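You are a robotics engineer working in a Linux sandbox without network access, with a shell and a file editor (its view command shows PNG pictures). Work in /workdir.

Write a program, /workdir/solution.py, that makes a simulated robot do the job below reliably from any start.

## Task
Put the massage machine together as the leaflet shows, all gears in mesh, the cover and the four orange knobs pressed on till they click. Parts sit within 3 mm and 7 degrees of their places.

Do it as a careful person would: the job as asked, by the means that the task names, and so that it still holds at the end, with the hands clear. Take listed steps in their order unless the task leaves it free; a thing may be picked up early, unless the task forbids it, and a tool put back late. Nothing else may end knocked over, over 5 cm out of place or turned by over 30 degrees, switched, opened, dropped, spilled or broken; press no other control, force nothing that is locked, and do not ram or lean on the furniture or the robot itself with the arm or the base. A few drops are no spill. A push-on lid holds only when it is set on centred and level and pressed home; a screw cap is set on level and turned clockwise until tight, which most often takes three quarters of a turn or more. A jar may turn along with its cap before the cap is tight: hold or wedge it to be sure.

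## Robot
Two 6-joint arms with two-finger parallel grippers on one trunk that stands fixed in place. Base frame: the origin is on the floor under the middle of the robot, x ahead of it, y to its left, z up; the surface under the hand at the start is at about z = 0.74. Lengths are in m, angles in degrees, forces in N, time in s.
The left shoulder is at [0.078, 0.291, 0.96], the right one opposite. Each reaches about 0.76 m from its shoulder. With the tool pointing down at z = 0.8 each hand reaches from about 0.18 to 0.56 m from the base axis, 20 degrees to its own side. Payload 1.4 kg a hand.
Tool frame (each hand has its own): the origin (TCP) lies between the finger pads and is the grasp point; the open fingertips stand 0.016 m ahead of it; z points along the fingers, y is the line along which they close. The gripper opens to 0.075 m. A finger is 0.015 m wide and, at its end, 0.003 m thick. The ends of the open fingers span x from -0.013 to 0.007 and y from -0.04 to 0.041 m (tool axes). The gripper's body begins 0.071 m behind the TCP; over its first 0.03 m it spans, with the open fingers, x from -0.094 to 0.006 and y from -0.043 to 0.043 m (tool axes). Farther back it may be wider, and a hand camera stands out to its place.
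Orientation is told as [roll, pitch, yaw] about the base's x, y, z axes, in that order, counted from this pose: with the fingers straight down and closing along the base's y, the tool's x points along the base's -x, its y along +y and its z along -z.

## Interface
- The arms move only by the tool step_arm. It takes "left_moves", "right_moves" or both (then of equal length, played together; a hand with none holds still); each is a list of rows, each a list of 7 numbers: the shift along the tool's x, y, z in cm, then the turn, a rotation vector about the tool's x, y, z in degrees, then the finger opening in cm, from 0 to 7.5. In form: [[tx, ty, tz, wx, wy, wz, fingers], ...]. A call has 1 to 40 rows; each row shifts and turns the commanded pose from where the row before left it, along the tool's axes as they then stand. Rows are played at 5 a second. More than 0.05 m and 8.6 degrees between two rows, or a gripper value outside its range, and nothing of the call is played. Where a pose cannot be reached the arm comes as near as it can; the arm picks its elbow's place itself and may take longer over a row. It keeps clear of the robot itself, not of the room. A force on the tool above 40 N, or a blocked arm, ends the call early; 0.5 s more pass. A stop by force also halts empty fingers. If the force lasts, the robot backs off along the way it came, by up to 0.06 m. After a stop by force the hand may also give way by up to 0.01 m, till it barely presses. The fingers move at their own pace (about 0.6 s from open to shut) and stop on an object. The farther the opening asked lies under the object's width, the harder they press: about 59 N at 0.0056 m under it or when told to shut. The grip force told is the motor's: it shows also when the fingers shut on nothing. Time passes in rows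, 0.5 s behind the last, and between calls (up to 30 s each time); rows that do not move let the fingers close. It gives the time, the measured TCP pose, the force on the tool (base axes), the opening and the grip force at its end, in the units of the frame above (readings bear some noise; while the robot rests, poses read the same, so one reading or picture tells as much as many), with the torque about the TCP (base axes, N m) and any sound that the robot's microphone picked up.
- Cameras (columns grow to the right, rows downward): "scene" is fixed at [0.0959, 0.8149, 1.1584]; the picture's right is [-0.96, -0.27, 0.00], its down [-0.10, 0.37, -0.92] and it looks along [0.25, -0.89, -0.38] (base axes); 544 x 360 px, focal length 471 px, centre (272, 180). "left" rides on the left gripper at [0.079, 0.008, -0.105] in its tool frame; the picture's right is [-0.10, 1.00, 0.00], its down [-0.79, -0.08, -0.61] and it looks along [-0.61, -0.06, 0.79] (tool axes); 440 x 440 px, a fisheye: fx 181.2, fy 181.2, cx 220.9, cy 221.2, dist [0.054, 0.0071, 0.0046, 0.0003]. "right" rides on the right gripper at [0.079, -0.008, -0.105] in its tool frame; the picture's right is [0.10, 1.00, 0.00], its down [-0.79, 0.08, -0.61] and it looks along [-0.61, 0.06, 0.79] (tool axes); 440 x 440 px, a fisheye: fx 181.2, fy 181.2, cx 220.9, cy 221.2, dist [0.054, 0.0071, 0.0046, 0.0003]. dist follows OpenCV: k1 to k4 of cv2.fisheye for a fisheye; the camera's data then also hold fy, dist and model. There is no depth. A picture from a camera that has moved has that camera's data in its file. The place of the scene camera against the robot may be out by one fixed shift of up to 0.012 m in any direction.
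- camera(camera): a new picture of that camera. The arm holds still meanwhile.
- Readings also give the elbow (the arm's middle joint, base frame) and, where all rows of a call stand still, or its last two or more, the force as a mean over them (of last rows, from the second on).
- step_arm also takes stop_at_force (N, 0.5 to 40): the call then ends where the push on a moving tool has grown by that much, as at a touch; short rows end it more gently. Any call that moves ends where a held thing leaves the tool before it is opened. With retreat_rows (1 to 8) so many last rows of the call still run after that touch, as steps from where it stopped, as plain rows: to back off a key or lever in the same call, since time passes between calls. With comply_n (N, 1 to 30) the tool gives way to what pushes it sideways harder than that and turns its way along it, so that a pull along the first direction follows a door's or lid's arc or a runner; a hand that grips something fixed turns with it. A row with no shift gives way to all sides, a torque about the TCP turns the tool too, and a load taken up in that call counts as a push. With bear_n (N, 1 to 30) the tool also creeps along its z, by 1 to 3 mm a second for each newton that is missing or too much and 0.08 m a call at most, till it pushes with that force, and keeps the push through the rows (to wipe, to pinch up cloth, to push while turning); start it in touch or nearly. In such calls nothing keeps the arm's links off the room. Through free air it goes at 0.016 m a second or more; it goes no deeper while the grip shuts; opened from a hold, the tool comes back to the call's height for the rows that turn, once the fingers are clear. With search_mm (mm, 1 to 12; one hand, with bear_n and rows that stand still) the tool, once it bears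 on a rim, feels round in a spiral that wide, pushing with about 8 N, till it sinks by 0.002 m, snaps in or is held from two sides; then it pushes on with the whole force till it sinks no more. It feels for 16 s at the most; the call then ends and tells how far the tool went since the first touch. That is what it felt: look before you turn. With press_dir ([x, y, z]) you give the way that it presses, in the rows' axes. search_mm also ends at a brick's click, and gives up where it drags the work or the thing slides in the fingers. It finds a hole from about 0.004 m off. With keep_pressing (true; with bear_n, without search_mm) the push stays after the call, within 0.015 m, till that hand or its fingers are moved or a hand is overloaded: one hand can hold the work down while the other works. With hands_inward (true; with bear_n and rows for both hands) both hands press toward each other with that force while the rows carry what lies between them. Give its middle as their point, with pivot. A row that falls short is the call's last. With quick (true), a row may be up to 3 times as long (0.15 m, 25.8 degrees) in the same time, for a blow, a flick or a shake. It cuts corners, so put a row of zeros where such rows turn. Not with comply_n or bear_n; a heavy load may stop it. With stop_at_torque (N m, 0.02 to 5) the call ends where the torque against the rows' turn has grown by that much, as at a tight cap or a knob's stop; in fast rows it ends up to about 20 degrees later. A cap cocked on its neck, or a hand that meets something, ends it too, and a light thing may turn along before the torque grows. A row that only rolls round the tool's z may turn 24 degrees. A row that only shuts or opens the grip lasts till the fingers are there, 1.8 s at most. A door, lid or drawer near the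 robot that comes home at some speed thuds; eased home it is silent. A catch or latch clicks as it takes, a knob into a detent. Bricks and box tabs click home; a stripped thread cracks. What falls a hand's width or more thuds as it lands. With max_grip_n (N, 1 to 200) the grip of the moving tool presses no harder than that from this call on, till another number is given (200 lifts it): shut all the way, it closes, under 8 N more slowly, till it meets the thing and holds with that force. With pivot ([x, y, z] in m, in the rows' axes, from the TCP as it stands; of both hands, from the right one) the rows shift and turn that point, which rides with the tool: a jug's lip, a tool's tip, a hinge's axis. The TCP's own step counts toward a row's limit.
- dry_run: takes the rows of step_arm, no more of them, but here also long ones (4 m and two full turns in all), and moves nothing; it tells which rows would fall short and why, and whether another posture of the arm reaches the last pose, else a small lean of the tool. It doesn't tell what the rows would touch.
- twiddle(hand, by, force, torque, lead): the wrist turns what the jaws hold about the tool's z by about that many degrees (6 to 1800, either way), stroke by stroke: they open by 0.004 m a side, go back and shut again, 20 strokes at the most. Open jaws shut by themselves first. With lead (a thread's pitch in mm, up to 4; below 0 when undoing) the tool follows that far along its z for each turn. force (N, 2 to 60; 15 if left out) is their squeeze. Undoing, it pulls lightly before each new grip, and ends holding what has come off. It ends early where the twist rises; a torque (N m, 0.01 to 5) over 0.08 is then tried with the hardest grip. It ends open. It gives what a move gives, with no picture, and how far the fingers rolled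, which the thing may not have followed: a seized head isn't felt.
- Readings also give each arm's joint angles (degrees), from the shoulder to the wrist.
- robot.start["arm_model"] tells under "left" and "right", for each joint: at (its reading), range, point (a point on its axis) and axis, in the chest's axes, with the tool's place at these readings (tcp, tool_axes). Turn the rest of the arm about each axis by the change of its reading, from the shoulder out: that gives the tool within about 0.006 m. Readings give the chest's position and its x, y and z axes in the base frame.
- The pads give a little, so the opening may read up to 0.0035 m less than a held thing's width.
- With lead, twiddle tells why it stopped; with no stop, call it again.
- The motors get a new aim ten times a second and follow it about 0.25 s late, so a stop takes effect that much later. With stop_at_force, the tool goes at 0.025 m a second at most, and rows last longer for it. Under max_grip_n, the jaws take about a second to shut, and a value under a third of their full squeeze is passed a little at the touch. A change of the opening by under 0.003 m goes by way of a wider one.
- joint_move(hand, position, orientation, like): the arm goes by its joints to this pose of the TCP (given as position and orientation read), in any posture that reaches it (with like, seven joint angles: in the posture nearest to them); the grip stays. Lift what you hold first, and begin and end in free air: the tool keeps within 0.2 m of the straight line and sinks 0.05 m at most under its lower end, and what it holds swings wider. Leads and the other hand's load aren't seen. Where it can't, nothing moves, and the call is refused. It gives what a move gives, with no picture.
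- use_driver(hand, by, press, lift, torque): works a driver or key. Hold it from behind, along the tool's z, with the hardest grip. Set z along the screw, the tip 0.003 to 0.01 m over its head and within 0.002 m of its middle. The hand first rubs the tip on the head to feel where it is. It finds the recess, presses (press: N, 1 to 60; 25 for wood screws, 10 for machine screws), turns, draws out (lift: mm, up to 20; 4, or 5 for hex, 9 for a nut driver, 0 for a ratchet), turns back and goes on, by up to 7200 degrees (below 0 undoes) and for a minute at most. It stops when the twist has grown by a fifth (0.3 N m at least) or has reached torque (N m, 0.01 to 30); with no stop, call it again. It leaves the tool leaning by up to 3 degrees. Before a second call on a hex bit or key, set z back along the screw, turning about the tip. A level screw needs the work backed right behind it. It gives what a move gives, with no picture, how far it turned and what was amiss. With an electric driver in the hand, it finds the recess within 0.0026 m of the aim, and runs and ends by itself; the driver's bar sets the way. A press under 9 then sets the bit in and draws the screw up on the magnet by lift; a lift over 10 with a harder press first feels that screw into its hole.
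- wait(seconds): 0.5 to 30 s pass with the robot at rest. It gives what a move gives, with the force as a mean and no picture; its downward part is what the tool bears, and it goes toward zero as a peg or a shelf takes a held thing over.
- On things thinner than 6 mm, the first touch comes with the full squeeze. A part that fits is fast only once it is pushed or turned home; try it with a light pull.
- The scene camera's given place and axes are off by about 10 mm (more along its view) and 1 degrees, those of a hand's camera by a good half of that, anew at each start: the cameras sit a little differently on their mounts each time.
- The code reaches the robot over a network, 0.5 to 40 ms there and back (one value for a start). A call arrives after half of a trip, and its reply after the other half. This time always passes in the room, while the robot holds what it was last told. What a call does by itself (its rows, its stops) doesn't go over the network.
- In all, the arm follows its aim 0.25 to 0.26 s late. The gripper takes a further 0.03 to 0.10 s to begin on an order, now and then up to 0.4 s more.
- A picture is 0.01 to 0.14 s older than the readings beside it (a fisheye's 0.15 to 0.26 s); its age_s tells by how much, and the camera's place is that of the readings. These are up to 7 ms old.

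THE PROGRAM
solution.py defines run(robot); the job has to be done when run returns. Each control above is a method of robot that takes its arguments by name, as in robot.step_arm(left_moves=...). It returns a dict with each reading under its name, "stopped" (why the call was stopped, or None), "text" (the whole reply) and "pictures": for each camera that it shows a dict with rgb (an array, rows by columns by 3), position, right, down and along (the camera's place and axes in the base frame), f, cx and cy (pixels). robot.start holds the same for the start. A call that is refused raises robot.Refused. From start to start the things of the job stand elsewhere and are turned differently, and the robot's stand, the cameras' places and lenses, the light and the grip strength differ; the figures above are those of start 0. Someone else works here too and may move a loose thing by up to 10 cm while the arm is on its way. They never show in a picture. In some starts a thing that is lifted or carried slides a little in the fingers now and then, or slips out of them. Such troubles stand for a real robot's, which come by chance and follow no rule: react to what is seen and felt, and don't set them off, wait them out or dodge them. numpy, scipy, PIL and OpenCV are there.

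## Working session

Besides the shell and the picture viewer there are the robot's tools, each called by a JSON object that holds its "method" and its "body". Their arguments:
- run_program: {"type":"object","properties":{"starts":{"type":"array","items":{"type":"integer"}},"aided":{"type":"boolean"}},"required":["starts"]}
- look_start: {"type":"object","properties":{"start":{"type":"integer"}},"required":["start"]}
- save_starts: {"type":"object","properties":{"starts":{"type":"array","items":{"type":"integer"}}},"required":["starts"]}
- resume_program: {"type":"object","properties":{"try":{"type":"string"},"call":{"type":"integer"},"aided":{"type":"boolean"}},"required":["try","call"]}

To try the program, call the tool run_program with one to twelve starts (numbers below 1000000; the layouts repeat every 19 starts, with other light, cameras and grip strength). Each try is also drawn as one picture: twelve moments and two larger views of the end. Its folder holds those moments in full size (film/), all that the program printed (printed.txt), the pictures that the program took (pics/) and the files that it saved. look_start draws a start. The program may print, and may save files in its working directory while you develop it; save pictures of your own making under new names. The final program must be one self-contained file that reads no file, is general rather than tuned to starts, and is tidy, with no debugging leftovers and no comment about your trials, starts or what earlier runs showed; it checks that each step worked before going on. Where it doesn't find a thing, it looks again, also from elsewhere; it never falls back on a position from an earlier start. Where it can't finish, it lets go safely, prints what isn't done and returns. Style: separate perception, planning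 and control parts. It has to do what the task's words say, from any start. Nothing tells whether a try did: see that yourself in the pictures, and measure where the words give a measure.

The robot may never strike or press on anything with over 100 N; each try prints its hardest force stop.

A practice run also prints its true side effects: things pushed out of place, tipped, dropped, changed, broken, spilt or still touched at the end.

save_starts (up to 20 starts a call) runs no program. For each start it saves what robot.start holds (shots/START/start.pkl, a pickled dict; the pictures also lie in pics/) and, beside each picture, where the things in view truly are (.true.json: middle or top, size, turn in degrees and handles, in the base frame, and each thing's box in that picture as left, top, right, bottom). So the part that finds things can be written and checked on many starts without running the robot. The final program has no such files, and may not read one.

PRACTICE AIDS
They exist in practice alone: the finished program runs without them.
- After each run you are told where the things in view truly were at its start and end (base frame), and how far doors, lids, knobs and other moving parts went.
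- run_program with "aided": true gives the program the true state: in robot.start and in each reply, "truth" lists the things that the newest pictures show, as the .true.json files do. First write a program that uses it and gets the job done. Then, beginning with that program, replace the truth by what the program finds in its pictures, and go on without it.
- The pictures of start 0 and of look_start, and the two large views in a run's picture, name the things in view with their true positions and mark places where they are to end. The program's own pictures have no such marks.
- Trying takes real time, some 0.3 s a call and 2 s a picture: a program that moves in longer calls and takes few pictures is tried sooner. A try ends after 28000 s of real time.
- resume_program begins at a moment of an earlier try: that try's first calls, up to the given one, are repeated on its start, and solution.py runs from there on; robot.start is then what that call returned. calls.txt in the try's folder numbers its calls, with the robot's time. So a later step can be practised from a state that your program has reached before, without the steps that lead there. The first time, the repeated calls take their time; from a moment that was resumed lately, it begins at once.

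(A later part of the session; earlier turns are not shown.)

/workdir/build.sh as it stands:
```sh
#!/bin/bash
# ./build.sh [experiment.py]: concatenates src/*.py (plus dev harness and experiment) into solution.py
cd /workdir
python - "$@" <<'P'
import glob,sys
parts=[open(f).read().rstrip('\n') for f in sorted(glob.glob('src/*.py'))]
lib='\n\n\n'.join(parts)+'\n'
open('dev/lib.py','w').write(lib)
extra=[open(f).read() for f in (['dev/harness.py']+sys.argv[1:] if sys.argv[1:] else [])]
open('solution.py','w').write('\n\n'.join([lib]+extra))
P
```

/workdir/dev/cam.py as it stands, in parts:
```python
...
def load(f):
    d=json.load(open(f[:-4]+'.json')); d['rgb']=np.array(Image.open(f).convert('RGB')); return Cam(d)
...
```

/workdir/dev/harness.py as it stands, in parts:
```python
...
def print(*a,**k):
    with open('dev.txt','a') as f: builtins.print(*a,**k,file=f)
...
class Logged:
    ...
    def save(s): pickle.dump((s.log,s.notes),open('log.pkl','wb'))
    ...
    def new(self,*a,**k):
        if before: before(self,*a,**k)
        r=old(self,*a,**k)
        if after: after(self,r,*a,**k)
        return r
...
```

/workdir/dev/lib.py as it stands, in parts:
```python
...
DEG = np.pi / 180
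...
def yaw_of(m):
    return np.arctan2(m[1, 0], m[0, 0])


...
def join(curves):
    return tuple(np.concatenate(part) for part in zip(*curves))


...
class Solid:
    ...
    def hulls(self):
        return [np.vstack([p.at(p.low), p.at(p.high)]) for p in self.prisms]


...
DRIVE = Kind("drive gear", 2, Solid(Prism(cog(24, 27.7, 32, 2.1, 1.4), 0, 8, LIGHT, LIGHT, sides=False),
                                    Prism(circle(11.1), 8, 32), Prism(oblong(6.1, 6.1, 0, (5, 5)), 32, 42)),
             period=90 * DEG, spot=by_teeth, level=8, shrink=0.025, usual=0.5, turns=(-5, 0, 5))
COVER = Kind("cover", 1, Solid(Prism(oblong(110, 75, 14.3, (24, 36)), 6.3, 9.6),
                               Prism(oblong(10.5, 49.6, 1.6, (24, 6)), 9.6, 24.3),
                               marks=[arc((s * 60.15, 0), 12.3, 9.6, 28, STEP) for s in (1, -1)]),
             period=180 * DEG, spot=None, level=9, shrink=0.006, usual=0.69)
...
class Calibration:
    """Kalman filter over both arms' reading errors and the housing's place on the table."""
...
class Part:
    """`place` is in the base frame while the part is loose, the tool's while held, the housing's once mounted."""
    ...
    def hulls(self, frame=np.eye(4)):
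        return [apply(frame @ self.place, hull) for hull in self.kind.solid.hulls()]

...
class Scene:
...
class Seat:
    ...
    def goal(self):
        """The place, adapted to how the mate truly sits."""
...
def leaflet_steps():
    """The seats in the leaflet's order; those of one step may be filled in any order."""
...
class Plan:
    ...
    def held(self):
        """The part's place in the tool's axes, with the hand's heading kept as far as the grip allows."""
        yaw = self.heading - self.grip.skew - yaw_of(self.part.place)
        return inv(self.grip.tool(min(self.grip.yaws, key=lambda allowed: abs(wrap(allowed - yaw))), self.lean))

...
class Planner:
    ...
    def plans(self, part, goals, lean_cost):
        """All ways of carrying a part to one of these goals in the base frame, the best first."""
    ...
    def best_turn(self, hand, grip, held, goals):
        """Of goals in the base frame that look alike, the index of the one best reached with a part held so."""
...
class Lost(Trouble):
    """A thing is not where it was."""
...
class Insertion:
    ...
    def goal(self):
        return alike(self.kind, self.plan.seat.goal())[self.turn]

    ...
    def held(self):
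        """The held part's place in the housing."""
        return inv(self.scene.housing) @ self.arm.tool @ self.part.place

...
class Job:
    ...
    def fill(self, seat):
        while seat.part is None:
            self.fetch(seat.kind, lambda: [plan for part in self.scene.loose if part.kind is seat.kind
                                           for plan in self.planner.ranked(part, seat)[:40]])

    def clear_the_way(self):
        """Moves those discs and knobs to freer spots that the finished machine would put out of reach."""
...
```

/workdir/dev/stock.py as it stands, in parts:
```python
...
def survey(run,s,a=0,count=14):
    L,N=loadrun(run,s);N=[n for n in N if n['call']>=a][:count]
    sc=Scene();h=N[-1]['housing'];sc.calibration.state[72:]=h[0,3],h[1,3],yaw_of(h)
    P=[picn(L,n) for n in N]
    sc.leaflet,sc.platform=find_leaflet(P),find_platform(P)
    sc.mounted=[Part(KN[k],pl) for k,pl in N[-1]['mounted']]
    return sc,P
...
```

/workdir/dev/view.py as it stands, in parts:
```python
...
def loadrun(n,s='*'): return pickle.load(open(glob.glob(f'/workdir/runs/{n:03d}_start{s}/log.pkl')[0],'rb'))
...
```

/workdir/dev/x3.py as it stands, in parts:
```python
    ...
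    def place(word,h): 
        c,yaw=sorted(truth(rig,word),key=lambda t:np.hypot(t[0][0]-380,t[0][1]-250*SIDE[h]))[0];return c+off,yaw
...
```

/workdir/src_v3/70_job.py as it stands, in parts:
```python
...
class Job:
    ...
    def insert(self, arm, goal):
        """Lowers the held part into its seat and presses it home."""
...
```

```bash
cd /workdir && cat src/10_geometry.py src/25_solids.py | head -280; sed -n 1,80p src/35_finding.py
```

```text
# ----------------------------------------------------------------------------
# Geometry and kinematics (lengths in mm, angles in radians, poses as 4 x 4)
# ----------------------------------------------------------------------------
DEG = np.pi / 180
SIDE = {"left": 1, "right": -1}
DOWN = np.diag([-1.0, 1.0, -1.0])
TABLE = 740.0
PLATFORM = (800.0, 860.0)  # heights of the slab that carries the arms
WRIST_TO_TCP = np.array([44.0, 0.0, 166.3])
JOINT_LOW = np.radians([-140, -88, -65, -178, -88, -118])
JOINT_HIGH = np.radians([140, 118, 85, -2, 88, 118])


def rot_x(a):
    c, s = np.cos(a), np.sin(a)
    return np.array([[1, 0, 0], [0, c, -s], [0, s, c]])


def rot_y(a):
    c, s = np.cos(a), np.sin(a)
    return np.array([[c, 0, s], [0, 1, 0], [-s, 0, c]])


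def rot_z(a):
    c, s = np.cos(a), np.sin(a)
    return np.array([[c, -s, 0], [s, c, 0], [0, 0, 1]])


def pose(rot=None, at=(0, 0, 0)):
    m = np.eye(4)
    if rot is not None:
        m[:3, :3] = rot
    m[:3, 3] = at
    return m


def shift(x=0.0, y=0.0, z=0.0):
    return pose(at=(x, y, z))


def flat(x, y, yaw=0.0, z=TABLE):
    return pose(rot_z(yaw), (x, y, z))


def inv(m):
    return pose(m[:3, :3].T, -m[:3, :3].T @ m[:3, 3])


def apply(m, points):
    return np.asarray(points, float) @ m[:3, :3].T + m[:3, 3]


def nudge(d):
    """Pose from a shift and a rotation vector."""
    return pose(cv2.Rodrigues(np.array(d[3:], float))[0], d[:3])


def change(a, b):
    """Shift and rotation vector that lead from pose a to pose b, in a's axes."""
    m = inv(a) @ b
    sine = np.array([m[2, 1] - m[1, 2], m[0, 2] - m[2, 0], m[1, 0] - m[0, 1]]) / 2
    size = np.linalg.norm(sine)
    angle = np.arctan2(size, (np.trace(m) - 2) / 2)
    turn = sine * angle / max(size, 1e-15) if angle < 3 else Rotation.from_matrix(m[:3, :3]).as_rotvec()
    return np.concatenate([m[:3, 3], turn])


def between(a, b, u):
    return a @ nudge(change(a, b) * u)


def covariance(spread):
    return np.diag(np.square(spread, dtype=float)) if np.ndim(spread) == 1 else spread


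def doubt_at(frame, spread):
    """Covariance of a pose whose doubt is given along and about the axes of a frame fixed to it."""
    r, carry = frame[:3, :3], np.zeros((6, 6))
    carry[:3, :3] = carry[3:, 3:] = r
    carry[:3, 3:] = np.cross(frame[:3, 3], r.T).T
    return carry @ covariance(spread) @ carry.T


def tilt_of(m):
    return np.arccos(np.clip(m[2, 2], -1, 1))


def yaw_of(m):
    return np.arctan2(m[1, 0], m[0, 0])


def wrap(a, period=2 * np.pi):
    return (a + period / 2) % period - period / 2


def unit(v):
    return v / np.linalg.norm(v, axis=-1, keepdims=True)


def tool_pose(at, yaw=0.0, lean=0.0):
    """Fingers down; with lean they point outward, about the line along which they close."""
    return pose(rot_z(yaw) @ rot_y(-lean) @ DOWN, at)


def shoulder_of(hand):
    return np.array([60.0, 300 * SIDE[hand], 960])


def links(hand, q):
    """Frames of the six joints and of the tool."""
    steps = (pose(rot_z(q[0]), shoulder_of(hand)), pose(rot_y(q[1]), (20, 0, 0)),
             pose(rot_y(q[2]), (0, 0, 264)), pose(rot_y(q[3]), (245, 0, 60)),
             pose(rot_x(q[4]), (0, 0, -74)), pose(rot_z(q[5])), pose(DOWN, DOWN @ WRIST_TO_TCP))
    return list(itertools.accumulate(steps, np.matmul))


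def forward(hand, q):
    return links(hand, q)[-1]


def inverse(hand, tool):
    """Joint angles for a tool pose, or None where the arm is too short."""
    w = apply(tool, -WRIST_TO_TCP) - shoulder_of(hand)
    azimuth = np.arctan2(w[1], w[0])
    m = rot_z(-azimuth) @ tool[:3, :3] @ DOWN
    pitch = np.arctan2(m[0, 2], m[2, 2])
    out, up = np.hypot(w[0], w[1]) - 20 + 74 * np.sin(pitch), w[2] + 74 * np.cos(pitch)
    upper, fore = 264.0, np.hypot(245, 60)
    c = (out ** 2 + up ** 2 - upper ** 2 - fore ** 2) / (2 * upper * fore)
    if abs(c) > 1:
        return None
    bend = np.arccos(c)
    shoulder = np.arctan2(out, up) - np.arctan2(fore * np.sin(bend), upper + fore * c)
    elbow = bend - np.pi / 2 + np.arctan2(60, 245)
    return np.array([azimuth, shoulder, elbow, pitch - shoulder - elbow,
                     -np.arcsin(np.clip(m[1, 2], -1, 1)), np.arctan2(m[1, 0], m[1, 1])])


def joint_room(q):
    """Angle left to the nearest end of a joint's range."""
    return -1.0 if q is None else min((q - JOINT_LOW).min(), (JOINT_HIGH - q).min())


def gravity_torques(frames):
    """Rough torque of the arm's own weight at each joint, in N m."""
    at = [f[:3, 3] for f in frames]
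    masses = ((1.0, (at[1] + at[2]) / 2, 1), (1.0, (at[2] + at[3]) / 2, 2), (0.4, at[3], 3),
              (0.4, at[4], 4), (0.7, apply(frames[5], (0, 0, -70)), 5))
    torques = np.zeros(6)
    for j, column in enumerate((2, 1, 1, 1, 0, 2)):
        arm = sum(m * (p - at[j]) for m, p, k in masses if k >= j) * 9.81e-3
        torques[j] = frames[j][1, column] * arm[0] - frames[j][0, column] * arm[1]
    return torques
# ----------------------------------------------------------------------------
# Perception: solids made of upright prisms, and which of their edges show
# ----------------------------------------------------------------------------
def circle(radius, centre=(0, 0), count=32):
    return arc(centre, radius, 0, count, STEP)[0][:, :2]


def oblong(a, b, radius=0.0, pieces=(8, 8)):
    """Outline of a rectangle with half sides a and b and round corners."""
    outline = []
    for turn, (u, v) in enumerate(((a, b), (b, a), (a, b), (b, a))):
        side = np.linspace((u, radius - v), (u, v - radius), pieces[turn % 2], endpoint=False)
        if radius:
            angles = np.linspace(0, np.pi / 2, 4 if radius > 3 else 1, endpoint=False)
            side = np.vstack([side, (u - radius, v - radius) + radius * np.c_[np.cos(angles), np.sin(angles)]])
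        outline.append(side @ rot_z(turn * np.pi / 2)[:2, :2].T)
    return np.vstack(outline)


def cog(teeth, root, tip, foot, crest):
    """Outline of a gear with a tooth on the x axis; foot and crest are the tooth's half widths."""
    flank = np.linspace((np.sqrt(root ** 2 - foot ** 2), -foot), (tip, -crest), 3)
    tooth = np.vstack([flank, flank[::-1] * (1, -1)])
    return np.vstack([tooth @ rot_z(2 * np.pi * k / teeth)[:2, :2].T for k in range(teeth)])


class Prism:
    """`look` is how its outline looks against other things, `crease` how it looks against its own solid."""

    def __init__(self, outline, low, high, look=STEP, crease=STEP, sides=True):
        self.outline, self.low, self.high = outline, low, high
        self.look, self.crease, self.sides = look, crease, sides

    def at(self, z, outline=None):
        outline = self.outline if outline is None else outline
        return np.c_[outline, np.full(len(outline), z)]

    def edges(self, eye):
        """Points, tangents, whether each is turned to the eye, and whether it is part of the prism's outline."""
        ahead = np.roll(self.outline, -1, 0)
        middles, tangents = (self.outline + ahead) / 2, self.at(0, unit(ahead - self.outline))
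        turned = facing((self.at(self.low, middles), tangents), eye)
        flips = np.sign(np.roll(turned, 1)) - np.sign(turned)
        always = np.ones(len(middles), bool)
        rows = [(self.at(self.high, middles), tangents, always, turned < 0.05),
                (self.at(self.low, middles), tangents, turned > 0.08, always)]
        if self.sides:
            upright = np.outer(np.where(flips > 0, 1, -1), (0, 0, 1))
            steep = np.hypot(*eye[:2]) > 0.15 * eye[2]
            rows += [(self.at(self.low + u * (self.high - self.low)), upright, (flips != 0) & steep, always)
                     for u in (0.2, 0.4, 0.6, 0.8)]
        return join(rows)


class Solid:
    """A part's shape. Called with the eye's place, it gives the edges that show from there."""

    CELL = 0.25

    def __init__(self, *prisms, marks=()):
        self.prisms, self.marks = prisms, marks
        self.height = max(p.high for p in prisms)
        self.radius = max(np.linalg.norm(p.outline, axis=1).max() for p in prisms)
        self.base = prisms[0].at(0)
        self.half = int(self.radius / self.CELL) + 3
        self.relief = np.full((2 * self.half + 1,) * 2, -1.0, np.float32)
        for p in sorted(prisms, key=lambda p: p.high):
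            corners = np.rint((p.outline / self.CELL + self.half) * 16).astype(np.int32)
            cv2.fillPoly(self.relief, [corners], float(p.high), shift=4)
        self.relief = cv2.erode(self.relief, np.ones((3, 3)))

    def _blocked(self, points, towards, steps):
        path = points[:, None] + steps[:, None] * towards[:, None]
        cells = np.clip(np.rint(path[..., :2] / self.CELL).astype(int) + self.half, 0, 2 * self.half)
        return ((self.relief[cells[..., 1], cells[..., 0]] > path[..., 2]) & (path[..., 2] > 0)).any(1)

    def all_edges(self, eye):
        rows, steps = [], np.geomspace(0.8, 1.6 * self.height, 24)
        for prism in self.prisms:
            points, tangents, turned, outer = prism.edges(eye)
            view = unit(eye - points)
            outward = unit(np.cross(tangents, view) + 1e-9)
            free = outer & ~self._blocked(points + 0.6 * outward, -view, steps)
            kinds = np.where(free, prism.look, prism.crease)
            rows.append((points, tangents, kinds, turned & (kinds != NONE)))
        rows += [(*mark, np.ones(len(mark[0]), bool)) for mark in self.marks]
        points, tangents, kinds, shown = join(rows)
        shown[shown] = ~self._blocked(points[shown], unit(eye - points[shown]), steps)
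        return points, tangents, kinds, shown

    def __call__(self, eye):
        *curve, shown = self.all_edges(eye)
        return only(curve, shown)

    def hulls(self):
        return [np.vstack([p.at(p.low), p.at(p.high)]) for p in self.prisms]


class Ball(Solid):
    """A ball with a flat foot."""

    def __init__(self, radius, centre, look):
        levels = centre + radius * np.array([0.45, 0.75, 0.92, 1.0])
        super().__init__(*[Prism(circle(radius * u, count=16), 0, z) for u, z in zip((1, 0.89, 0.66, 0.39), levels)])
        self.centre, self.look = np.array([0, 0, centre]), look

    def all_edges(self, eye):
        distance = np.linalg.norm(eye - self.centre)
        view = unit(eye - self.centre)
        u = unit(np.cross((0.6, 0.8, 0), view))
        axes = np.array([u, np.cross(view, u), view])
        points, tangents, kinds = arc((0, 0), self.radius * np.sqrt(1 - (self.radius / distance) ** 2),
                                      self.radius ** 2 / distance, 60, self.look)
        points = points @ axes + self.centre
        return points, tangents @ axes, kinds, points[:, 2] > 0.3
# ----------------------------------------------------------------------------
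# Perception: finding the loose parts and the leaflet
# ----------------------------------------------------------------------------
MAP_CELL = 2.0


class TopView:
    """A picture redrawn on a level grid of points, in logarithms of colour."""

    def __init__(self, picture, points):
        pixels, steepness = picture.pixels(points), picture.steepness(points)
        self.shown = (picture.shows(pixels) & (steepness > 0.4)).astype(np.float32)
        self.weight = cv2.blur(self.shown, (11, 11)) ** 2 * steepness ** 4
        self.colour = np.log(np.maximum(picture.sample(pixels), 0) + 8)
        self.grey = self.colour.mean(-1)

    def ring_mean(self, values, inner, outer, waves=0):
        """Mean of the values on a ring round each cell, or the size of a wave that runs round the ring."""
        steps = np.arange(-np.ceil(outer / MAP_CELL), np.ceil(outer / MAP_CELL) + 1) * MAP_CELL
        offsets = steps + 1j * steps[:, None]
        ring = ((np.abs(offsets) >= inner) & (np.abs(offsets) <= outer)) * np.exp(1j * waves * np.angle(offsets))

        def total(image, kernel):
            return cv2.filter2D(image.astype(np.float32), -1, kernel, borderType=cv2.BORDER_CONSTANT)

        covered = np.maximum(total(self.shown, np.abs(ring)), 0.6 * np.abs(ring).sum())
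        mean = total(values * self.shown, ring.real) / covered
        return np.hypot(mean, total(values * self.shown, ring.imag) / covered) if waves else mean


def by_colour(red, blue, width, inner, outer, gain=1):
    def spot(view):
        tint = view.colour[..., ::2] - view.colour[..., 1:2]
        alike = np.exp(-0.5 * ((tint - (red, blue)) ** 2).sum(-1) / width ** 2)
        return gain * (view.ring_mean(alike, 0, inner) - view.ring_mean(alike, outer, outer + 6))
    return spot


def by_darkness(view):
    blurred = cv2.GaussianBlur(view.grey, (0, 0), 1)
    darker = np.clip((cv2.dilate(blurred * view.shown, np.ones((41, 41))) - view.grey - 0.35) / 0.4, 0, 1)
    tint = np.abs(view.colour[..., 0] - view.colour[..., 2])
    return view.ring_mean(darker * (tint < 0.35), 12, 40) - view.ring_mean(darker, 48, 54)


def by_teeth(view):
    fine = np.clip(view.grey - cv2.GaussianBlur(view.grey, (0, 0), 2), -0.12, 0.12)
    return 65 * view.ring_mean(fine, 27, 32, 24)


@dataclasses.dataclass(eq=False)
class Kind:
    """A sort of part, and how it is found."""

    name: str
    count: int
    solid: Solid
    period: float  # it looks the same after a turn by this much
    spot: object  # marks it in a top view ...
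    level: float  # ... that is drawn at this height over its foot
    shrink: float  # by this share it looks smaller than its solid
    usual: float  # this share of its edges shows in a fair picture
    turns: tuple = (0,)  # its turn is sought from these degrees first ...
    fine_turns: tuple = (0,)  # ... and from these once its place is known

    def match(self, fit):
        return fit.share(least=40) / self.usual

    def fit(self, picture, place, spread, size_doubt=0.04, passes=NARROW):
        """Fits the shape near a place in the base frame; `size_doubt` tells how well its size gives its distance."""
        ray = np.r_[apply(inv(place), picture.pose[:3, 3]) - (0, 0, self.level), 0, 0, 0]
        prior, doubt = inv(picture.pose) @ place @ nudge(-self.shrink * ray), covariance(spread)
        loose = doubt + np.outer(ray, ray) * size_doubt ** 2
        fit = fit_edges(picture, prior, self.solid, loose, passes)
        fit.place = place @ nudge(doubt @ np.linalg.solve(loose, change(prior, fit.seen)))
        return fit

    def seek(self, picture, place):
        """Fits the shape in any turn, near a place on the table."""
        rough = WIDE if len(self.turns) > 6 else NARROW
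```

```bash
cd /workdir && cat src/40_calibration.py && sed -n 80,125p src/35_finding.py && cat dev/shw.py | head -40
```

```text
# ----------------------------------------------------------------------------
# Perception: where the hands truly are, learnt from pictures of the housing
# ----------------------------------------------------------------------------
SLACK = np.radians([0.145, 0.055, 0.03, 0.047, 0.056, 0.05])  # half the play in each joint's gear


class Calibration:
    """Kalman filter over both arms' reading errors and the housing's place on the table."""

    OFFSET, BASE, MOUNT, SAG, PLAY, DRIFT = (slice(6 * i, 6 * i + 6) for i in range(6))
    ARM_MEAN = np.r_[np.radians([0, 0.6, -0.4, 0, 0, 0]), 0, 0, -2.6, 0, -1.05 * DEG, 0, 0.55, [0] * 5,
                     np.radians([0, 0.042, 0.05, 0.475, 2.2, 0]), -SLACK, [0] * 6]
    ARM_SPREAD = np.r_[np.radians([1, 0.5, 0.5, 2.7, 2.3, 2.7]), 12, 4, 2, np.radians([0.35, 0.3, 0.2]),
                       0.3, 0.3, 0.5, [0.3 * DEG] * 3, np.radians([1e-4, 0.015, 0.05, 0.15, 0.3, 1e-4]),
                       [0.03 * DEG] * 6, [0.7] * 3, [0.09 * DEG] * 3]
    ARM = {"left": slice(0, 36), "right": slice(36, 72)}
    HOUSING = slice(72, 75)

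    def __init__(self):
        self.state = np.r_[self.ARM_MEAN, self.ARM_MEAN, 400, 0, 0]
        self.doubt = np.diag(np.r_[self.ARM_SPREAD, self.ARM_SPREAD, 1, 1, 1] ** 2)
        self.mounts = {hand: nominal_mount(hand) for hand in SIDE}

    @property
    def housing(self):
        return flat(*self.state[self.HOUSING])

    def set_housing(self, place, spread=(50, 50, 0.3)):
        self.state[self.HOUSING] = place[0, 3], place[1, 3], yaw_of(place)
        self.doubt[self.HOUSING, :] = self.doubt[:, self.HOUSING] = 0
        self.loosen_housing(spread)

    def loosen_housing(self, spread):
        self.doubt[self.HOUSING, self.HOUSING] += np.diag(np.square(spread))

    def travelled(self, hand, distance):
        """What a picture told about the small unexplained error fades as the arm moves on."""
        keep = np.exp(-(distance + 5) / 80)
        drift = np.arange(72)[self.ARM[hand]][self.DRIFT]
        self.state[drift] *= keep
        self.doubt[drift, :] *= keep
        self.doubt[:, drift] *= keep
        self.doubt[drift, drift] += (1 - keep ** 2) * self.ARM_SPREAD[self.DRIFT] ** 2

    def tool(self, hand, q, play=0.0, state=None):
        """True tool pose for read joint angles; `play` tells on which side each joint's slack lies."""
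        x = (self.state if state is None else state)[self.ARM[hand]]
        bent = q + x[self.OFFSET] + x[self.SAG] * gravity_torques(links(hand, q)) + x[self.PLAY] * play
        shoulder = shift(60, 300 * SIDE[hand], 900)
        flange = shoulder @ nudge(x[self.BASE]) @ inv(shoulder) @ forward(hand, bent)
        return flange @ nudge(x[self.DRIFT] - (0, 0, 2.9, 0, 0, 0))

    def mount(self, hand, state=None):
        x = (self.state if state is None else state)[self.ARM[hand]]
        return nudge(x[self.MOUNT]) @ self.mounts[hand]

    def camera(self, hand, q, play, state=None):
        return self.tool(hand, q, play, state) @ self.mount(hand, state)

    def joints(self, hand, tool, rounds=4):
        """Readings at which the tool truly has this pose, or None."""
        offset = self.state[self.ARM[hand]][self.OFFSET]
        aim = tool
        for _ in range(rounds):
            q = inverse(hand, aim)
            if q is None:
                return None
            q = q - offset
            aim = aim @ inv(self.tool(hand, q)) @ tool
        return q

    def _view(self, hand, q, play, state):
        """The housing's pose in the camera's axes, and its derivative by the state."""
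        def seen(x):
            return inv(self.camera(hand, q, play, x)) @ flat(*x[self.HOUSING])

        here, jacobian = seen(state), np.zeros((6, 75))
        for i in np.r_[self.ARM[hand], self.HOUSING]:
            jacobian[:, i] = change(here, seen(state + 1e-5 * (np.arange(75) == i))) / 1e-5
        return here, jacobian

    def expect(self, hand, q, play):
        seen, jacobian = self._view(hand, q, play, self.state)
        return seen, jacobian @ self.doubt @ jacobian.T

    def learn(self, hand, q, play, fit):
        state = self.state
        for _ in range(5):
            seen, jacobian = self._view(hand, q, play, state)
            doubt = np.linalg.solve(np.eye(75) + self.doubt @ jacobian.T @ fit.info @ jacobian, self.doubt)
            miss = change(seen, fit.seen) + jacobian @ (state - self.state)
            before, state = state, self.state + doubt @ jacobian.T @ (fit.pull + fit.info @ miss)
            if np.abs(jacobian @ (state - before) * (1, 1, 1, 200, 200, 200)).max() < 3:
                break
        self.state, self.doubt = state, (doubt + doubt.T) / 2


def find_mount(picture, hand, opening):
    """The camera's place on the gripper, from the outline of the fingers."""
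    prior = inv(nominal_mount(hand))
    along = nominal_mount(hand)[:3, 2]
    guesses = [prior @ pose(at=along * d + aside) for d in (-12, -6, 0, 6, 12)
               for aside in ((0, 0, 0), (0, 5, 0), (0, -5, 0), (4, 0, 3), (-4, 0, -3))]
    fit = best_fit(picture, guesses, fingers_shape(opening), [6] * 3 + [0.006] * 3, prior=prior)
    return inv(fit.seen), fit.score
        rough = WIDE if len(self.turns) > 6 else NARROW
        for moves, passes in (([pose(rot_z(a * DEG)) for a in self.turns], rough),
                              ([shift(*at) for at in ((0, 0), *circle(9, count=6))], rough),
                              ([pose(rot_z(a * DEG)) for a in self.fine_turns], NARROW)):
            fits = [self.fit(picture, upright(place) @ move, ON_TABLE, passes=passes) for move in moves]
            fit = max(fits, key=lambda f: f.score)
            place = fit.place
        return fit


BATTERY = Kind("battery", 1, Solid(Prism(oblong(25.6, 10.6, 0, (10, 22)), 0.3, 33.6, COOL)),
               period=180 * DEG, spot=by_colour(-0.44, 0.5, 0.2, 28, 44, 2), level=20, shrink=0.016, usual=0.78,
               turns=tuple(range(-90, 90, 15)))
MOTOR = Kind("motor", 1, Solid(Prism(circle(16, count=48), 0, 18.5),
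                               Prism(cog(10, 10, 14.4, 2.1, 0.95), 19, 29, WARM, sides=False),
                               Prism(circle(7, count=24), 29, 39.7, WARM)),
             period=36 * DEG, spot=by_colour(0.3, -1.1, 0.33, 8, 24), level=27, shrink=0.032, usual=0.65,
             turns=(-12, 0, 12))
IDLER = Kind("idler", 2, Solid(Prism(cog(12, 12.6, 17, 2.1, 1.3), 0, 8, RED, sides=False),
                               Prism(circle(8.1, count=24), 8, 20, RED)),
             period=30 * DEG, spot=by_colour(0.95, -0.13, 0.28, 11, 24), level=10, shrink=0.023, usual=0.63,
             turns=(-10, 0, 10))
DRIVE = Kind("drive gear", 2, Solid(Prism(cog(24, 27.7, 32, 2.1, 1.4), 0, 8, LIGHT, LIGHT, sides=False),
                                    Prism(circle(11.1), 8, 32), Prism(oblong(6.1, 6.1, 0, (5, 5)), 32, 42)),
             period=90 * DEG, spot=by_teeth, level=8, shrink=0.025, usual=0.5, turns=(-5, 0, 5))
COVER = Kind("cover", 1, Solid(Prism(oblong(110, 75, 14.3, (24, 36)), 6.3, 9.6),
                               Prism(oblong(10.5, 49.6, 1.6, (24, 6)), 9.6, 24.3),
                               marks=[arc((s * 60.15, 0), 12.3, 9.6, 28, STEP) for s in (1, -1)]),
             period=180 * DEG, spot=None, level=9, shrink=0.006, usual=0.69)
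DISC = Kind("disc", 2, Solid(Prism(circle(43.1, count=80), 0, 6, DARK), Prism(circle(11.25), 6, 21.7, DARK),
                             *[Prism(circle(4, (s * 29, 0), 12), 6, 15, STEP, LIGHT) for s in (1, -1)]),
            period=180 * DEG, spot=by_darkness, level=6, shrink=0.017, usual=0.65, fine_turns=tuple(range(0, 180, 10)))
KNOB = Kind("knob", 4, Ball(14.3, 11.4, RED),
            period=360 * DEG, spot=by_colour(0.5, -0.52, 0.17, 10, 22), level=12, shrink=0.018, usual=0.63)
KINDS = (BATTERY, MOTOR, IDLER, DRIVE, COVER, DISC, KNOB)
ON_TABLE = (8, 8, 1.5, 0.008, 0.008, 0.3)


def upright(place):
    return flat(place[0, 3], place[1, 3], yaw_of(place))


def find_parts(pictures, kind, low, high, count):
    """Places of parts of this kind on the table between two corners, the surest first."""
    if kind is COVER:
        for picture in pictures[::-1]:
from view import *
from held import picn,KN
def show(run,s,calls,kind,half=45,n_=330):
    L,N=loadrun(run,s);ims=[]
    for c in calls:
        n=[n for n in N if n['call']==c][0]
        p=picn(L,n)
        cands=[pl for k,pl in n['loose'] if k==kind.name]
        pl=min(cands,key=lambda pl:np.linalg.norm(pl[:3,3]-n['tool'][:3,3]))
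        f=kind.fit(p,pl,ON_TABLE)
        cur=[]
        for P in (f.place,):
            seen=inv(p.pose)@P; X=apply(seen,kind.solid(inv(seen)[:3,3])[0]);cur.append(X[p.shows(p.project(X))])
        ims.append(zoom(p,p.pixels(pl[:3,3]+(0,0,10)),half,n_,cur,label=f'{s} #{c} n{f.count} {f.score:.2f}'))
    return ims
```

```bash
cd /workdir && cat > dev/plansim.py <<'EOF'
import sys;sys.path.insert(0,'/workdir/dev')
from stock import *
import os,glob,time
def cached(run,s):
    f=f'/workdir/tmp/scene_{run}_{s}.pkl'
    if not os.path.exists(f):
        L,N=loadrun(run,s)
        k=next(i for i,n in enumerate(N) if n['loose'])
        sc,P=survey(run,s,0,k)
        pickle.dump((sc.leaflet,sc.platform,N[k]['housing'],N[k]['loose']),open(f,'wb'))
    return pickle.load(open(f,'rb'))
def scene(run,s,seed=0):
    leaf,plat,h,loose=cached(run,s)
    sc=Scene();sc.leaflet,sc.platform=leaf,plat;sc.calibration.state[72:]=h[0,3],h[1,3],yaw_of(h)
    sc.loose=[Part(KN[k],p) for k,p in loose];sc.machine_found=True
    sc.footing=[pt[:2] for p in sc.loose for pt in np.vstack(p.hulls())]
    if seed:
        r=np.random.default_rng(seed);sp=Calibration.ARM_SPREAD*1;sp[30:]=0;sp[6]=7
        for a in (0,36): sc.calibration.state[a:a+36]+=r.uniform(-1.5,1.5,36)*sp
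    return sc
class FakeJob(Job):
    def __init__(s,sc):
        s.scene=sc;s.planner=Planner(sc);s.steps=leaflet_steps();s.failed=[];s.out=[]
    def fetch(s,kind,make):
        t=time.time();plans=sorted(make(),key=lambda p:p.cost)
        if not plans: raise Lost(kind.name+str([p.place[:2,3].round() for p in s.scene.loose if p.kind is kind]))
        p=plans[0];s.out.append(f"{kind.name[:3]}{p.hand[0].upper()}{p.lean/DEG:.0f}{'*' if p.stops else ''}"+(f"({p.cost:.0f})" if p.cost>5 else ''))
        if p.stops:
            p.part.place=p.stops[s.planner.best_turn(p.hand,p.grip,p.held(),p.stops) or 0]
        else:
            s.scene.loose.remove(p.part);p.part.place=p.seat.goal();p.seat.part=p.part;p.seat.done=True;s.scene.mounted.append(p.part)
        if len(s.out)>30: raise Lost('loop')
def sim(run,s,seed):
    j=FakeJob(scene(run,s,seed))
    try:
        for seats in j.steps:
            if seats[0].kind in (DRIVE,COVER): j.clear_the_way()
            for seat in seats: j.fill(seat)
    except Lost as e: j.out.append('FAIL '+str(e))
    return j.out
ALL=[(21,s) for s in (0,3,7,10,11,13)]+[(22,s) for s in (1,2,4,5,6,8,9,12,15,16,17,18)]+[(23,s) for s in (14,28,9)]
if __name__=='__main__':
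    from multiprocessing import Pool
    seeds=[int(a) for a in sys.argv[1].split(',')]
    todo=[(r,s,k) for r,s in ALL if not sys.argv[2:] or str(s) in sys.argv[2:] for k in seeds]
    with Pool(2) as pool:
        for t,o in zip(todo,pool.starmap(sim,todo,1)): print(t,' '.join(o),flush=True)
EOF
export OMP_NUM_THREADS=1 OPENBLAS_NUM_THREADS=1; ./build.sh dev/none.py; time python dev/plansim.py 0
```

```text
(21, 0, 0) batR0 motR0 idlL0 idlR50* idlR0 driL0 driL20 covR0 disL0 disL0 knoL10 knoR10 knoL10 knoL-8
(21, 3, 0) batR0 motL0 idlR0 idlL0 knoL-4*(6) knoL0*(7) driR0 FAIL drive gear[]
(21, 7, 0) batR30* batR0 motL40* motR0 idlR20 idlL0* idlR0 driL40* driR20 driR50* driR20 covR0 disR10 disR20 knoR0 knoR0 knoR10 knoR0
(21, 10, 0) batR0 motL30 idlL0 idlR0 driL20 driR30 covR10 disL0 disL0 knoL0 knoL0 knoR0 knoL20
(21, 11, 0) batR50*(6) batR20 motR30 idlR20 idlL20 driL30 driR30 covR10 disL10 disL30 knoL10 knoR10 knoR10 knoR30
(21, 13, 0) batR0 motL10 idlR0 idlR20 driR10 driL10 covR0 disL0 disL10 knoL0 knoL0 knoL0 knoL20
(22, 1, 0) batR30 motL10 idlL20 idlR30 driL20 driR30 covR20 disL0 disL20 knoL0 knoL10 knoR10 knoL50*(6) knoR20
(22, 2, 0) batR20 motL30 idlL20 idlR30 driL20 driR40* driR0 covR10 disL10 disL20* disR0 knoL10 knoR10 knoR10 knoR20
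(22, 4, 0) batR30* batR0 motR20 idlL0 idlR20 driL0 driL30 covR10 disL0 disL10 knoL0 knoL0 knoL10 knoL20
(22, 5, 0) batR0 motL0 idlR0 idlL0 knoL20* driL0 driR0 covR0 disL0 disL0 knoL0 knoL0 knoL0 knoL-4
(22, 6, 0) batL50* batL10 motL30 idlL10 idlR20 driL30 driR30 covR10 disL0 disL20 knoL0 knoL10 knoR10 knoR30
(22, 8, 0) batR0 motR10 idlL0 idlR0 knoL0*(7) driR0 driL0 covR0 disL0 disR0 knoR0 knoL0 knoL0 knoR-16
(22, 9, 0) batR40* batR0 motR20 idlR20 idlR50* idlR0 FAIL drive gear[]
(22, 12, 0) batR0 motL20 idlR0 idlL0 driL0 driR30 covR0 disL0 disL0 knoL0 knoL0 knoL0 knoR0
(22, 15, 0) batR0 motR30 idlL20 idlR30 driR20 driL30 covR10 disL10 disL30 knoL10 knoR10 knoR10 knoR20
(22, 16, 0) batR10 motL0 idlL0 idlR20 driR20 driR40* driR0 covR10 disL0 disL0 knoL0 knoL0 knoR10 knoL10
(22, 17, 0) batR30* batR0 motL30 idlL30 idlR30 driR30 driL40* driR0 covR10 disR10 disL0* disR0 knoR10 knoR0 knoR0 knoR30
(22, 18, 0) batR10 motR0 idlL0 idlR0 knoR-4* driR0 driL0 covR0 disR10 disL0 knoR0 knoL10 knoL0 knoL-8
(23, 14, 0) batR20 motL10 idlL30 idlR30 driL0 driL30 covL20 disL0 disL0 knoL0 knoL0 knoL10 knoL10
(23, 28, 0) batR40* batR0 motR20 idlR20 idlR50* idlR10 driL40* driR20 driR40* driR10 covR10 disL30 disL50* disR10 knoR20 knoR20 knoR10 knoL20* knoR10
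(23, 9, 0) batR40* batR0 motR20 idlR20 idlR50* idlR10 driL40* driR0 FAIL drive gear[array([ 615., -144.])]
real	6m3.026s
user	10m59.507s
sys	0m1.915s
```

```bash
cd /workdir && grep -h "^stock" runs/023_start9/dev.txt runs/022_start9/dev.txt| cut -c1-420; grep -h "^stock" runs/023_start28/dev.txt | head -1 | cut -c1-420; grep -n "PICK drive" -A3 runs/023_start9/dev.txt | cut -c1-160; ls runs/023_start9; grep -n "no drive" -B6 runs/023_start9/dev.txt | cut -c1-200
```

```text
stock [('bat', 697, -258), ('mot', 366, 57), ('idl', 449, 68), ('idl', 711, -386), ('dri', 656, 149), ('dri', 615, -144), ('cov', 514, -378), ('dis', 421, 208), ('dis', 660, 9), ('kno', 577, 175), ('kno', 371, -76), ('kno', 381, -140), ('kno', 384, -204)] housing [ 510.9 -110.7] -88 missing []
stock [('dri', 665, -117), ('cov', 515, -378), ('dis', 420, 208), ('dis', 660, 9), ('kno', 577, 174), ('kno', 370, -76), ('kno', 385, -205), ('kno', 380, -140)] housing [ 510.2 -110.9] -88 missing []
stock [('bat', 697, -258), ('mot', 366, 56), ('idl', 449, 68), ('idl', 711, -385), ('cov', 515, -377), ('dis', 420, 208), ('dis', 657, 10), ('kno', 575, 176), ('kno', 371, -76), ('kno', 380, -140), ('kno', 385, -204)] housing [ 510.6 -110.4] -87 missing ['drive gear']
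stock [('bat', 697, -259), ('mot', 367, 55), ('idl', 449, 68), ('idl', 711, -386), ('dri', 666, -117), ('cov', 515, -378), ('dis', 421, 208), ('dis', 660, 8), ('kno', 577, 175), ('kno', 372, -76), ('kno', 380, -140), ('kno', 384, -205)] housing [ 510.9 -111.1] -88 missing ['drive gear']
stock [('bat', 697, -258), ('mot', 367, 56), ('idl', 449, 68), ('idl', 711, -386), ('dri', 666, -116), ('dri', 657, 148), ('cov', 513, -378), ('dis', 421, 208), ('dis', 660, 9), ('kno', 577, 175), ('kno', 371, -77), ('kno', 380, -140), ('kno', 384, -205)] housing [ 511.  -111.1] -87 missing []
stock [('cov', 508, -371), ('dis', 421, 208), ('dis', 659, 9), ('kno', 577, 174), ('kno', 371, -77), ('kno', 379, -141), ('kno', 384, -204)] housing [ 510.6 -111.1] -87 missing []
stock [('kno', 577, 173)] housing [ 511.1 -110.8] -87 missing []
stock [('bat', 697, -262), ('mot', 368, 56), ('idl', 450, 67), ('idl', 713, -390), ('dri', 660, 146), ('dri', 667, -118), ('cov', 513, -381), ('dis', 424, 207), ('dis', 661, 6), ('kno', 579, 173), ('kno', 371, -77), ('kno', 385, -206), ('kno', 381, -142)] housing [ 511.3 -113. ] -88 missing []
82:#154 t282 PICK drive gear left lean 40 heading 4 width 22 cost 4.7 via table
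83-  votes [ 14.4  -9.1 -23.7 -28.9 -18.7   0.1]
84-  #156 loose True [658.2 148.3] 2 true-est [-2.8 -4.4  1.   1.   0. ]
85-  #156 trim [-0.   1.7  8.3] -> [-0.   1.7  8.3] [-0.  -0.8 -0.2] n 0
--
92:#172 t318 PICK drive gear right lean 0 heading 107 width 22 cost 2.0 
93-  votes [ 66.4   0.9 -61.3 -80.4 -54.5  19.4]
94-  #174 loose True [379.5  -3.1] 2 true-est [-0.9 -2.7  0.5 -0.   0. ]
95-  #174 trim [0.4 0.3 0.1] -> [0.4 0.3 0.1] [0.  0.  0.2] n 0
--
115:#225 t443 PICK drive gear right lean 40 heading 25 width 22 cost 3.6 via table
116-  votes [ 14.2 -10.2 -48.6 -53.6 -45.7 -18.3]
117-  #227 loose True [ 664.5 -116.2] 73 true-est [-1.4 -0.2  0.7 -2.3  0. ]
118-  #229 trim [1.1 0.5 2.7] -> [-0.7 -0.1 -2. ] [1.5 0.3 0.1] n 2
--
124:#243 t469 PICK drive gear right lean 10 heading -5 width 22 cost 0.6 
125-  votes [  43.2   -8.6  -84.9 -101.2  -79.1  -30.2]
126-  #245 loose True [380.4  -1.9] 100 true-est [ 0.1 -1.1 -0.2  0.5  0. ]
127-  #247 trim [2.7 1.4 0.9] -> [ 0.9 -0.1 -3.2] [ 0.1 -0.   0.1] n 2
calls.txt
dev.txt
film
film.png
log.pkl
pics
printed.txt
solution.py
103-  #183 held est [-0.5 -2.2 16.5  0.5  0.1  0. ] true [-1.  -2.9 15.8  0.8  2. ] F [-0.2  0.2  1.5] w20.7
104-  #185 trim [-2.3  0.5 -0.5] -> [-0.1  0.3 -6.4] [-0.2 -0.5 -0.1] n 2
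105-  #187 bear6 est [-0.1  0.3  0.3  0.4  0.7  0.1] true  F [ 3.7  1.7 -0.6] w20.7
106-  #188 look est [ 0.6 -0.1  0.5  0.5  0.6  0.1] true [ 0.1 -0.9 -0.2  0.8  2. ] F [ 3.7  1.7 -0.6] w20.7
107-  #188 home? drive gear [ 0.4 -0.1  1.5  0.3  0.3  0.1] true [ 0.1 -0.9 -0.2  0.8  2. ]
108-DONE drive gear [ 0.4 -0.3  0.8  0.9  0.3  0. ] true [-0.9 -0.9 -0.2  0.8  0. ]
109:Trying again, because no drive gear was found within reach.
```

```bash
cd /workdir; sed -n 120,214p src/35_finding.py; export OMP_NUM_THREADS=1; cd dev; python stock.py 23 9 0 "drive gear" 665 -117; cp ../tmp/a.png ../tmp/b.png;  python stock.py 23 9 0 "drive gear" 615 -144; python -c "
from PIL import Image
a=Image.open('../tmp/b.png');b=Image.open('../tmp/a.png');c=Image.new('RGB',(a.width,a.height*2));c.paste(a,(0,0));c.paste(b,(0,a.height));c.save('../tmp/a.png')"
```

```text
def find_parts(pictures, kind, low, high, count):
    """Places of parts of this kind on the table between two corners, the surest first."""
    if kind is COVER:
        for picture in pictures[::-1]:
            for guess in box_places(picture, TABLE + kind.level, 4):
                fit = fit_edges(picture, inv(picture.pose) @ flat(*guess), kind.solid, ON_TABLE, WIDEST)
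                if fit.share(least=200) > 0.6:
                    return [upright(picture.pose @ fit.seen)]
        return []
    axes = [np.arange(a - kind.solid.radius - 15, b + kind.solid.radius + 15, MAP_CELL) for a, b in zip(low, high)]
    points = np.stack(np.meshgrid(*axes, TABLE + kind.level), -1)[:, :, 0]
    views = [TopView(picture, points) for picture in pictures]
    signs = np.array([cv2.GaussianBlur(view.weight * np.maximum(kind.spot(view), 0), (0, 0), 1) for view in views])
    marks = signs.sum(0) / (sum(view.weight for view in views) + 0.1)
    inside = ((points[..., :2] > low) & (points[..., :2] < high)).all(-1)
    peaks = np.argwhere((marks == cv2.dilate(marks, np.ones((13, 13)))) & (marks > 0.2) & inside)
    found = []
    for r, c in sorted(peaks, key=lambda cell: -marks[tuple(cell)])[:count + 3]:
        fits = [kind.seek(pictures[i], flat(*points[r, c, :2])) for i in np.argsort(-signs[:, r, c])[:3]]
        fit = max(fits, key=kind.match)
        sureness = kind.match(fit) * np.sqrt(marks[r, c])
        if sureness > 0.46 and kind.match(fit) > 0.54:
            found.append((sureness, upright(fit.place)))
    return [place for _, place in sorted(found, key=lambda f: -f[0])[:count]]


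def box_places(picture, z, count):
    """Places at which the picture shows a rectangle of the housing's size at this height."""
    cell, found = 4.0, []
    grid = np.stack(np.meshgrid(*[np.arange(-130, 131) * cell] * 2), -1)
    for yaw in np.radians(np.arange(-90, 90, 6)):
        points = np.concatenate([grid @ rot_z(yaw)[:2, :2].T + (420, -60), np.full(grid.shape[:2] + (1,), z)], -1)
        pixels = picture.pixels(points)
        shown = cv2.erode(picture.shows(pixels).astype(np.uint8), np.ones((3, 3)))
        image = np.log(np.maximum(picture.sample(pixels), 0) + 15)
        dx, dy = (np.linalg.norm(cv2.Sobel(image, cv2.CV_32F, *d), axis=-1) for d in ((1, 0), (0, 1)))
        ends = cv2.dilate(cv2.blur(np.clip(dx - 2 * dy, 0, 0.6) * shown, (1, 29)), np.ones((1, 7)))
        sides = cv2.dilate(cv2.blur(np.clip(dy - 2 * dx, 0, 0.6) * shown, (47, 1)), np.ones((7, 1)))
        score = sum(np.sqrt(np.abs(np.roll(ends, s * 27, 1))) + np.sqrt(np.abs(np.roll(sides, s * 18, 0)))
                    for s in (1, -1))
        for r, c in np.argwhere((score == cv2.dilate(score, np.ones((15, 15)))) & (score > 0.8)):
            found.append((score[r, c], *points[r, c, :2], yaw))
    places = []
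    for _, x, y, yaw in sorted(found, reverse=True):
        if len(places) < count and all(np.hypot(x - a, y - b) > 20 or abs(wrap(yaw - c, np.pi)) > 0.15
                                       for a, b, c in places):
            places.append((x, y, yaw))
    return places


def leaflet_points(foot, across, up):
    """Points on the leaflet's sloping face."""
    across, up = np.broadcast_arrays(across, up)
    return apply(foot, np.stack([up * np.cos(60 * DEG), across, up * np.sin(60 * DEG)], -1))


def find_leaflet(pictures):
    """Pose of the middle of the leaflet's foot: there its print looks the same from all sides."""
    across = np.arange(-440, 441, 5.0)

    def agreement(x, yaw):
        points = leaflet_points(flat(x, 0, yaw), across, np.arange(15, 240, 5.0)[:, None])
        prints, shown = [], []
        for picture in pictures:
            pixels = picture.pixels(points)
            grey = np.log(np.maximum(picture.sample(pixels), 0).mean(-1) + 15)
            shown.append(picture.shows(pixels))
            detail = cv2.GaussianBlur(grey, (0, 0), 1) - cv2.GaussianBlur(grey, (0, 0), 4)
            prints.append(np.clip(detail, -0.15, 0.15) * shown[-1])
        shared = (np.sum(prints, 0) ** 2 - np.sum(np.square(prints), 0)) / np.maximum(np.sum(shown, 0), 3) ** 2
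        windows = np.convolve(np.sqrt(np.maximum(shared.mean(0), 0)), np.ones(81), "same")
        return windows.max(), x, yaw, across[windows.argmax()]

    best = max(agreement(x, yaw) for x in np.arange(480, 800, 20) for yaw in (-8 * DEG, 0, 8 * DEG))
    for step in (10, 5):
        best = max(agreement(best[1] + i * step, best[2] + j * step * 0.4 * DEG) for i in (-1, 0, 1) for j in (-1, 0, 1))
    return flat(best[1], 0, best[2]) @ shift(y=best[3] + 10)


def find_platform(pictures):
    """Pose of the front of the robot's platform, from its outline against what lies below."""
    def contrast(x, yaw):
        front, total = flat(x, 0, yaw, 0), 0
        for picture in pictures:
            z = PLATFORM[int(picture.pose[0, 3] < x)]
            points = apply(front, [[(side, y, z) for y in range(-400, 401, 10)] for side in (-1.5, 1.5)])
            pixels = picture.pixels(points)
            grey = np.log(np.maximum(picture.sample(pixels), 0).mean(-1) + 15)
            total += (np.clip(grey[1] - grey[0], -0.3, 0.3) * picture.shows(pixels).all(0)).sum()
        return total, x, yaw

    _, x, yaw = max(contrast(x, yaw) for x in np.arange(140, 186, 1.5) for yaw in np.radians(np.arange(-2, 2.1, 0.5)))
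    return flat(x, 0, yaw, 0)
mark 0.4246158585142314 w [0.02 0.15 0.12 0.09 0.04 0.08 0.   0.08 0.24 0.14 0.06 0.22 0.25 0.23] spot [0.05 0.14 0.13 0.27 0.22 0.47 0.25 0.4  0.34 0.34 0.37 1.66 1.33 1.31]
12 share 0.33 240 [ 666.83 -115.9   740.02]
8 share 0.27 248 [ 671.86 -114.2   739.89]
13 share 0.40 245 [ 665.62 -116.16  740.02]
11 share 0.43 244 [ 667.51 -114.79  740.06]
mark 0.5404272067394548 w [0.   0.   0.   0.   0.   0.   0.   0.   0.   0.   0.   0.11 0.   0.  ] spot [0.   0.05 0.05 0.17 0.14 0.11 0.   0.09 0.26 0.46 0.37 1.03 0.58 0.85]
11 share 0.19 102 [ 607.65 -137.88  740.  ]
4 share 0.11 146 [ 620.73 -134.81  740.01]
10 share 0.22 111 [ 611.16 -154.57  739.93]
0 share 0.07 23 [ 624.04 -140.68  740.02]
```

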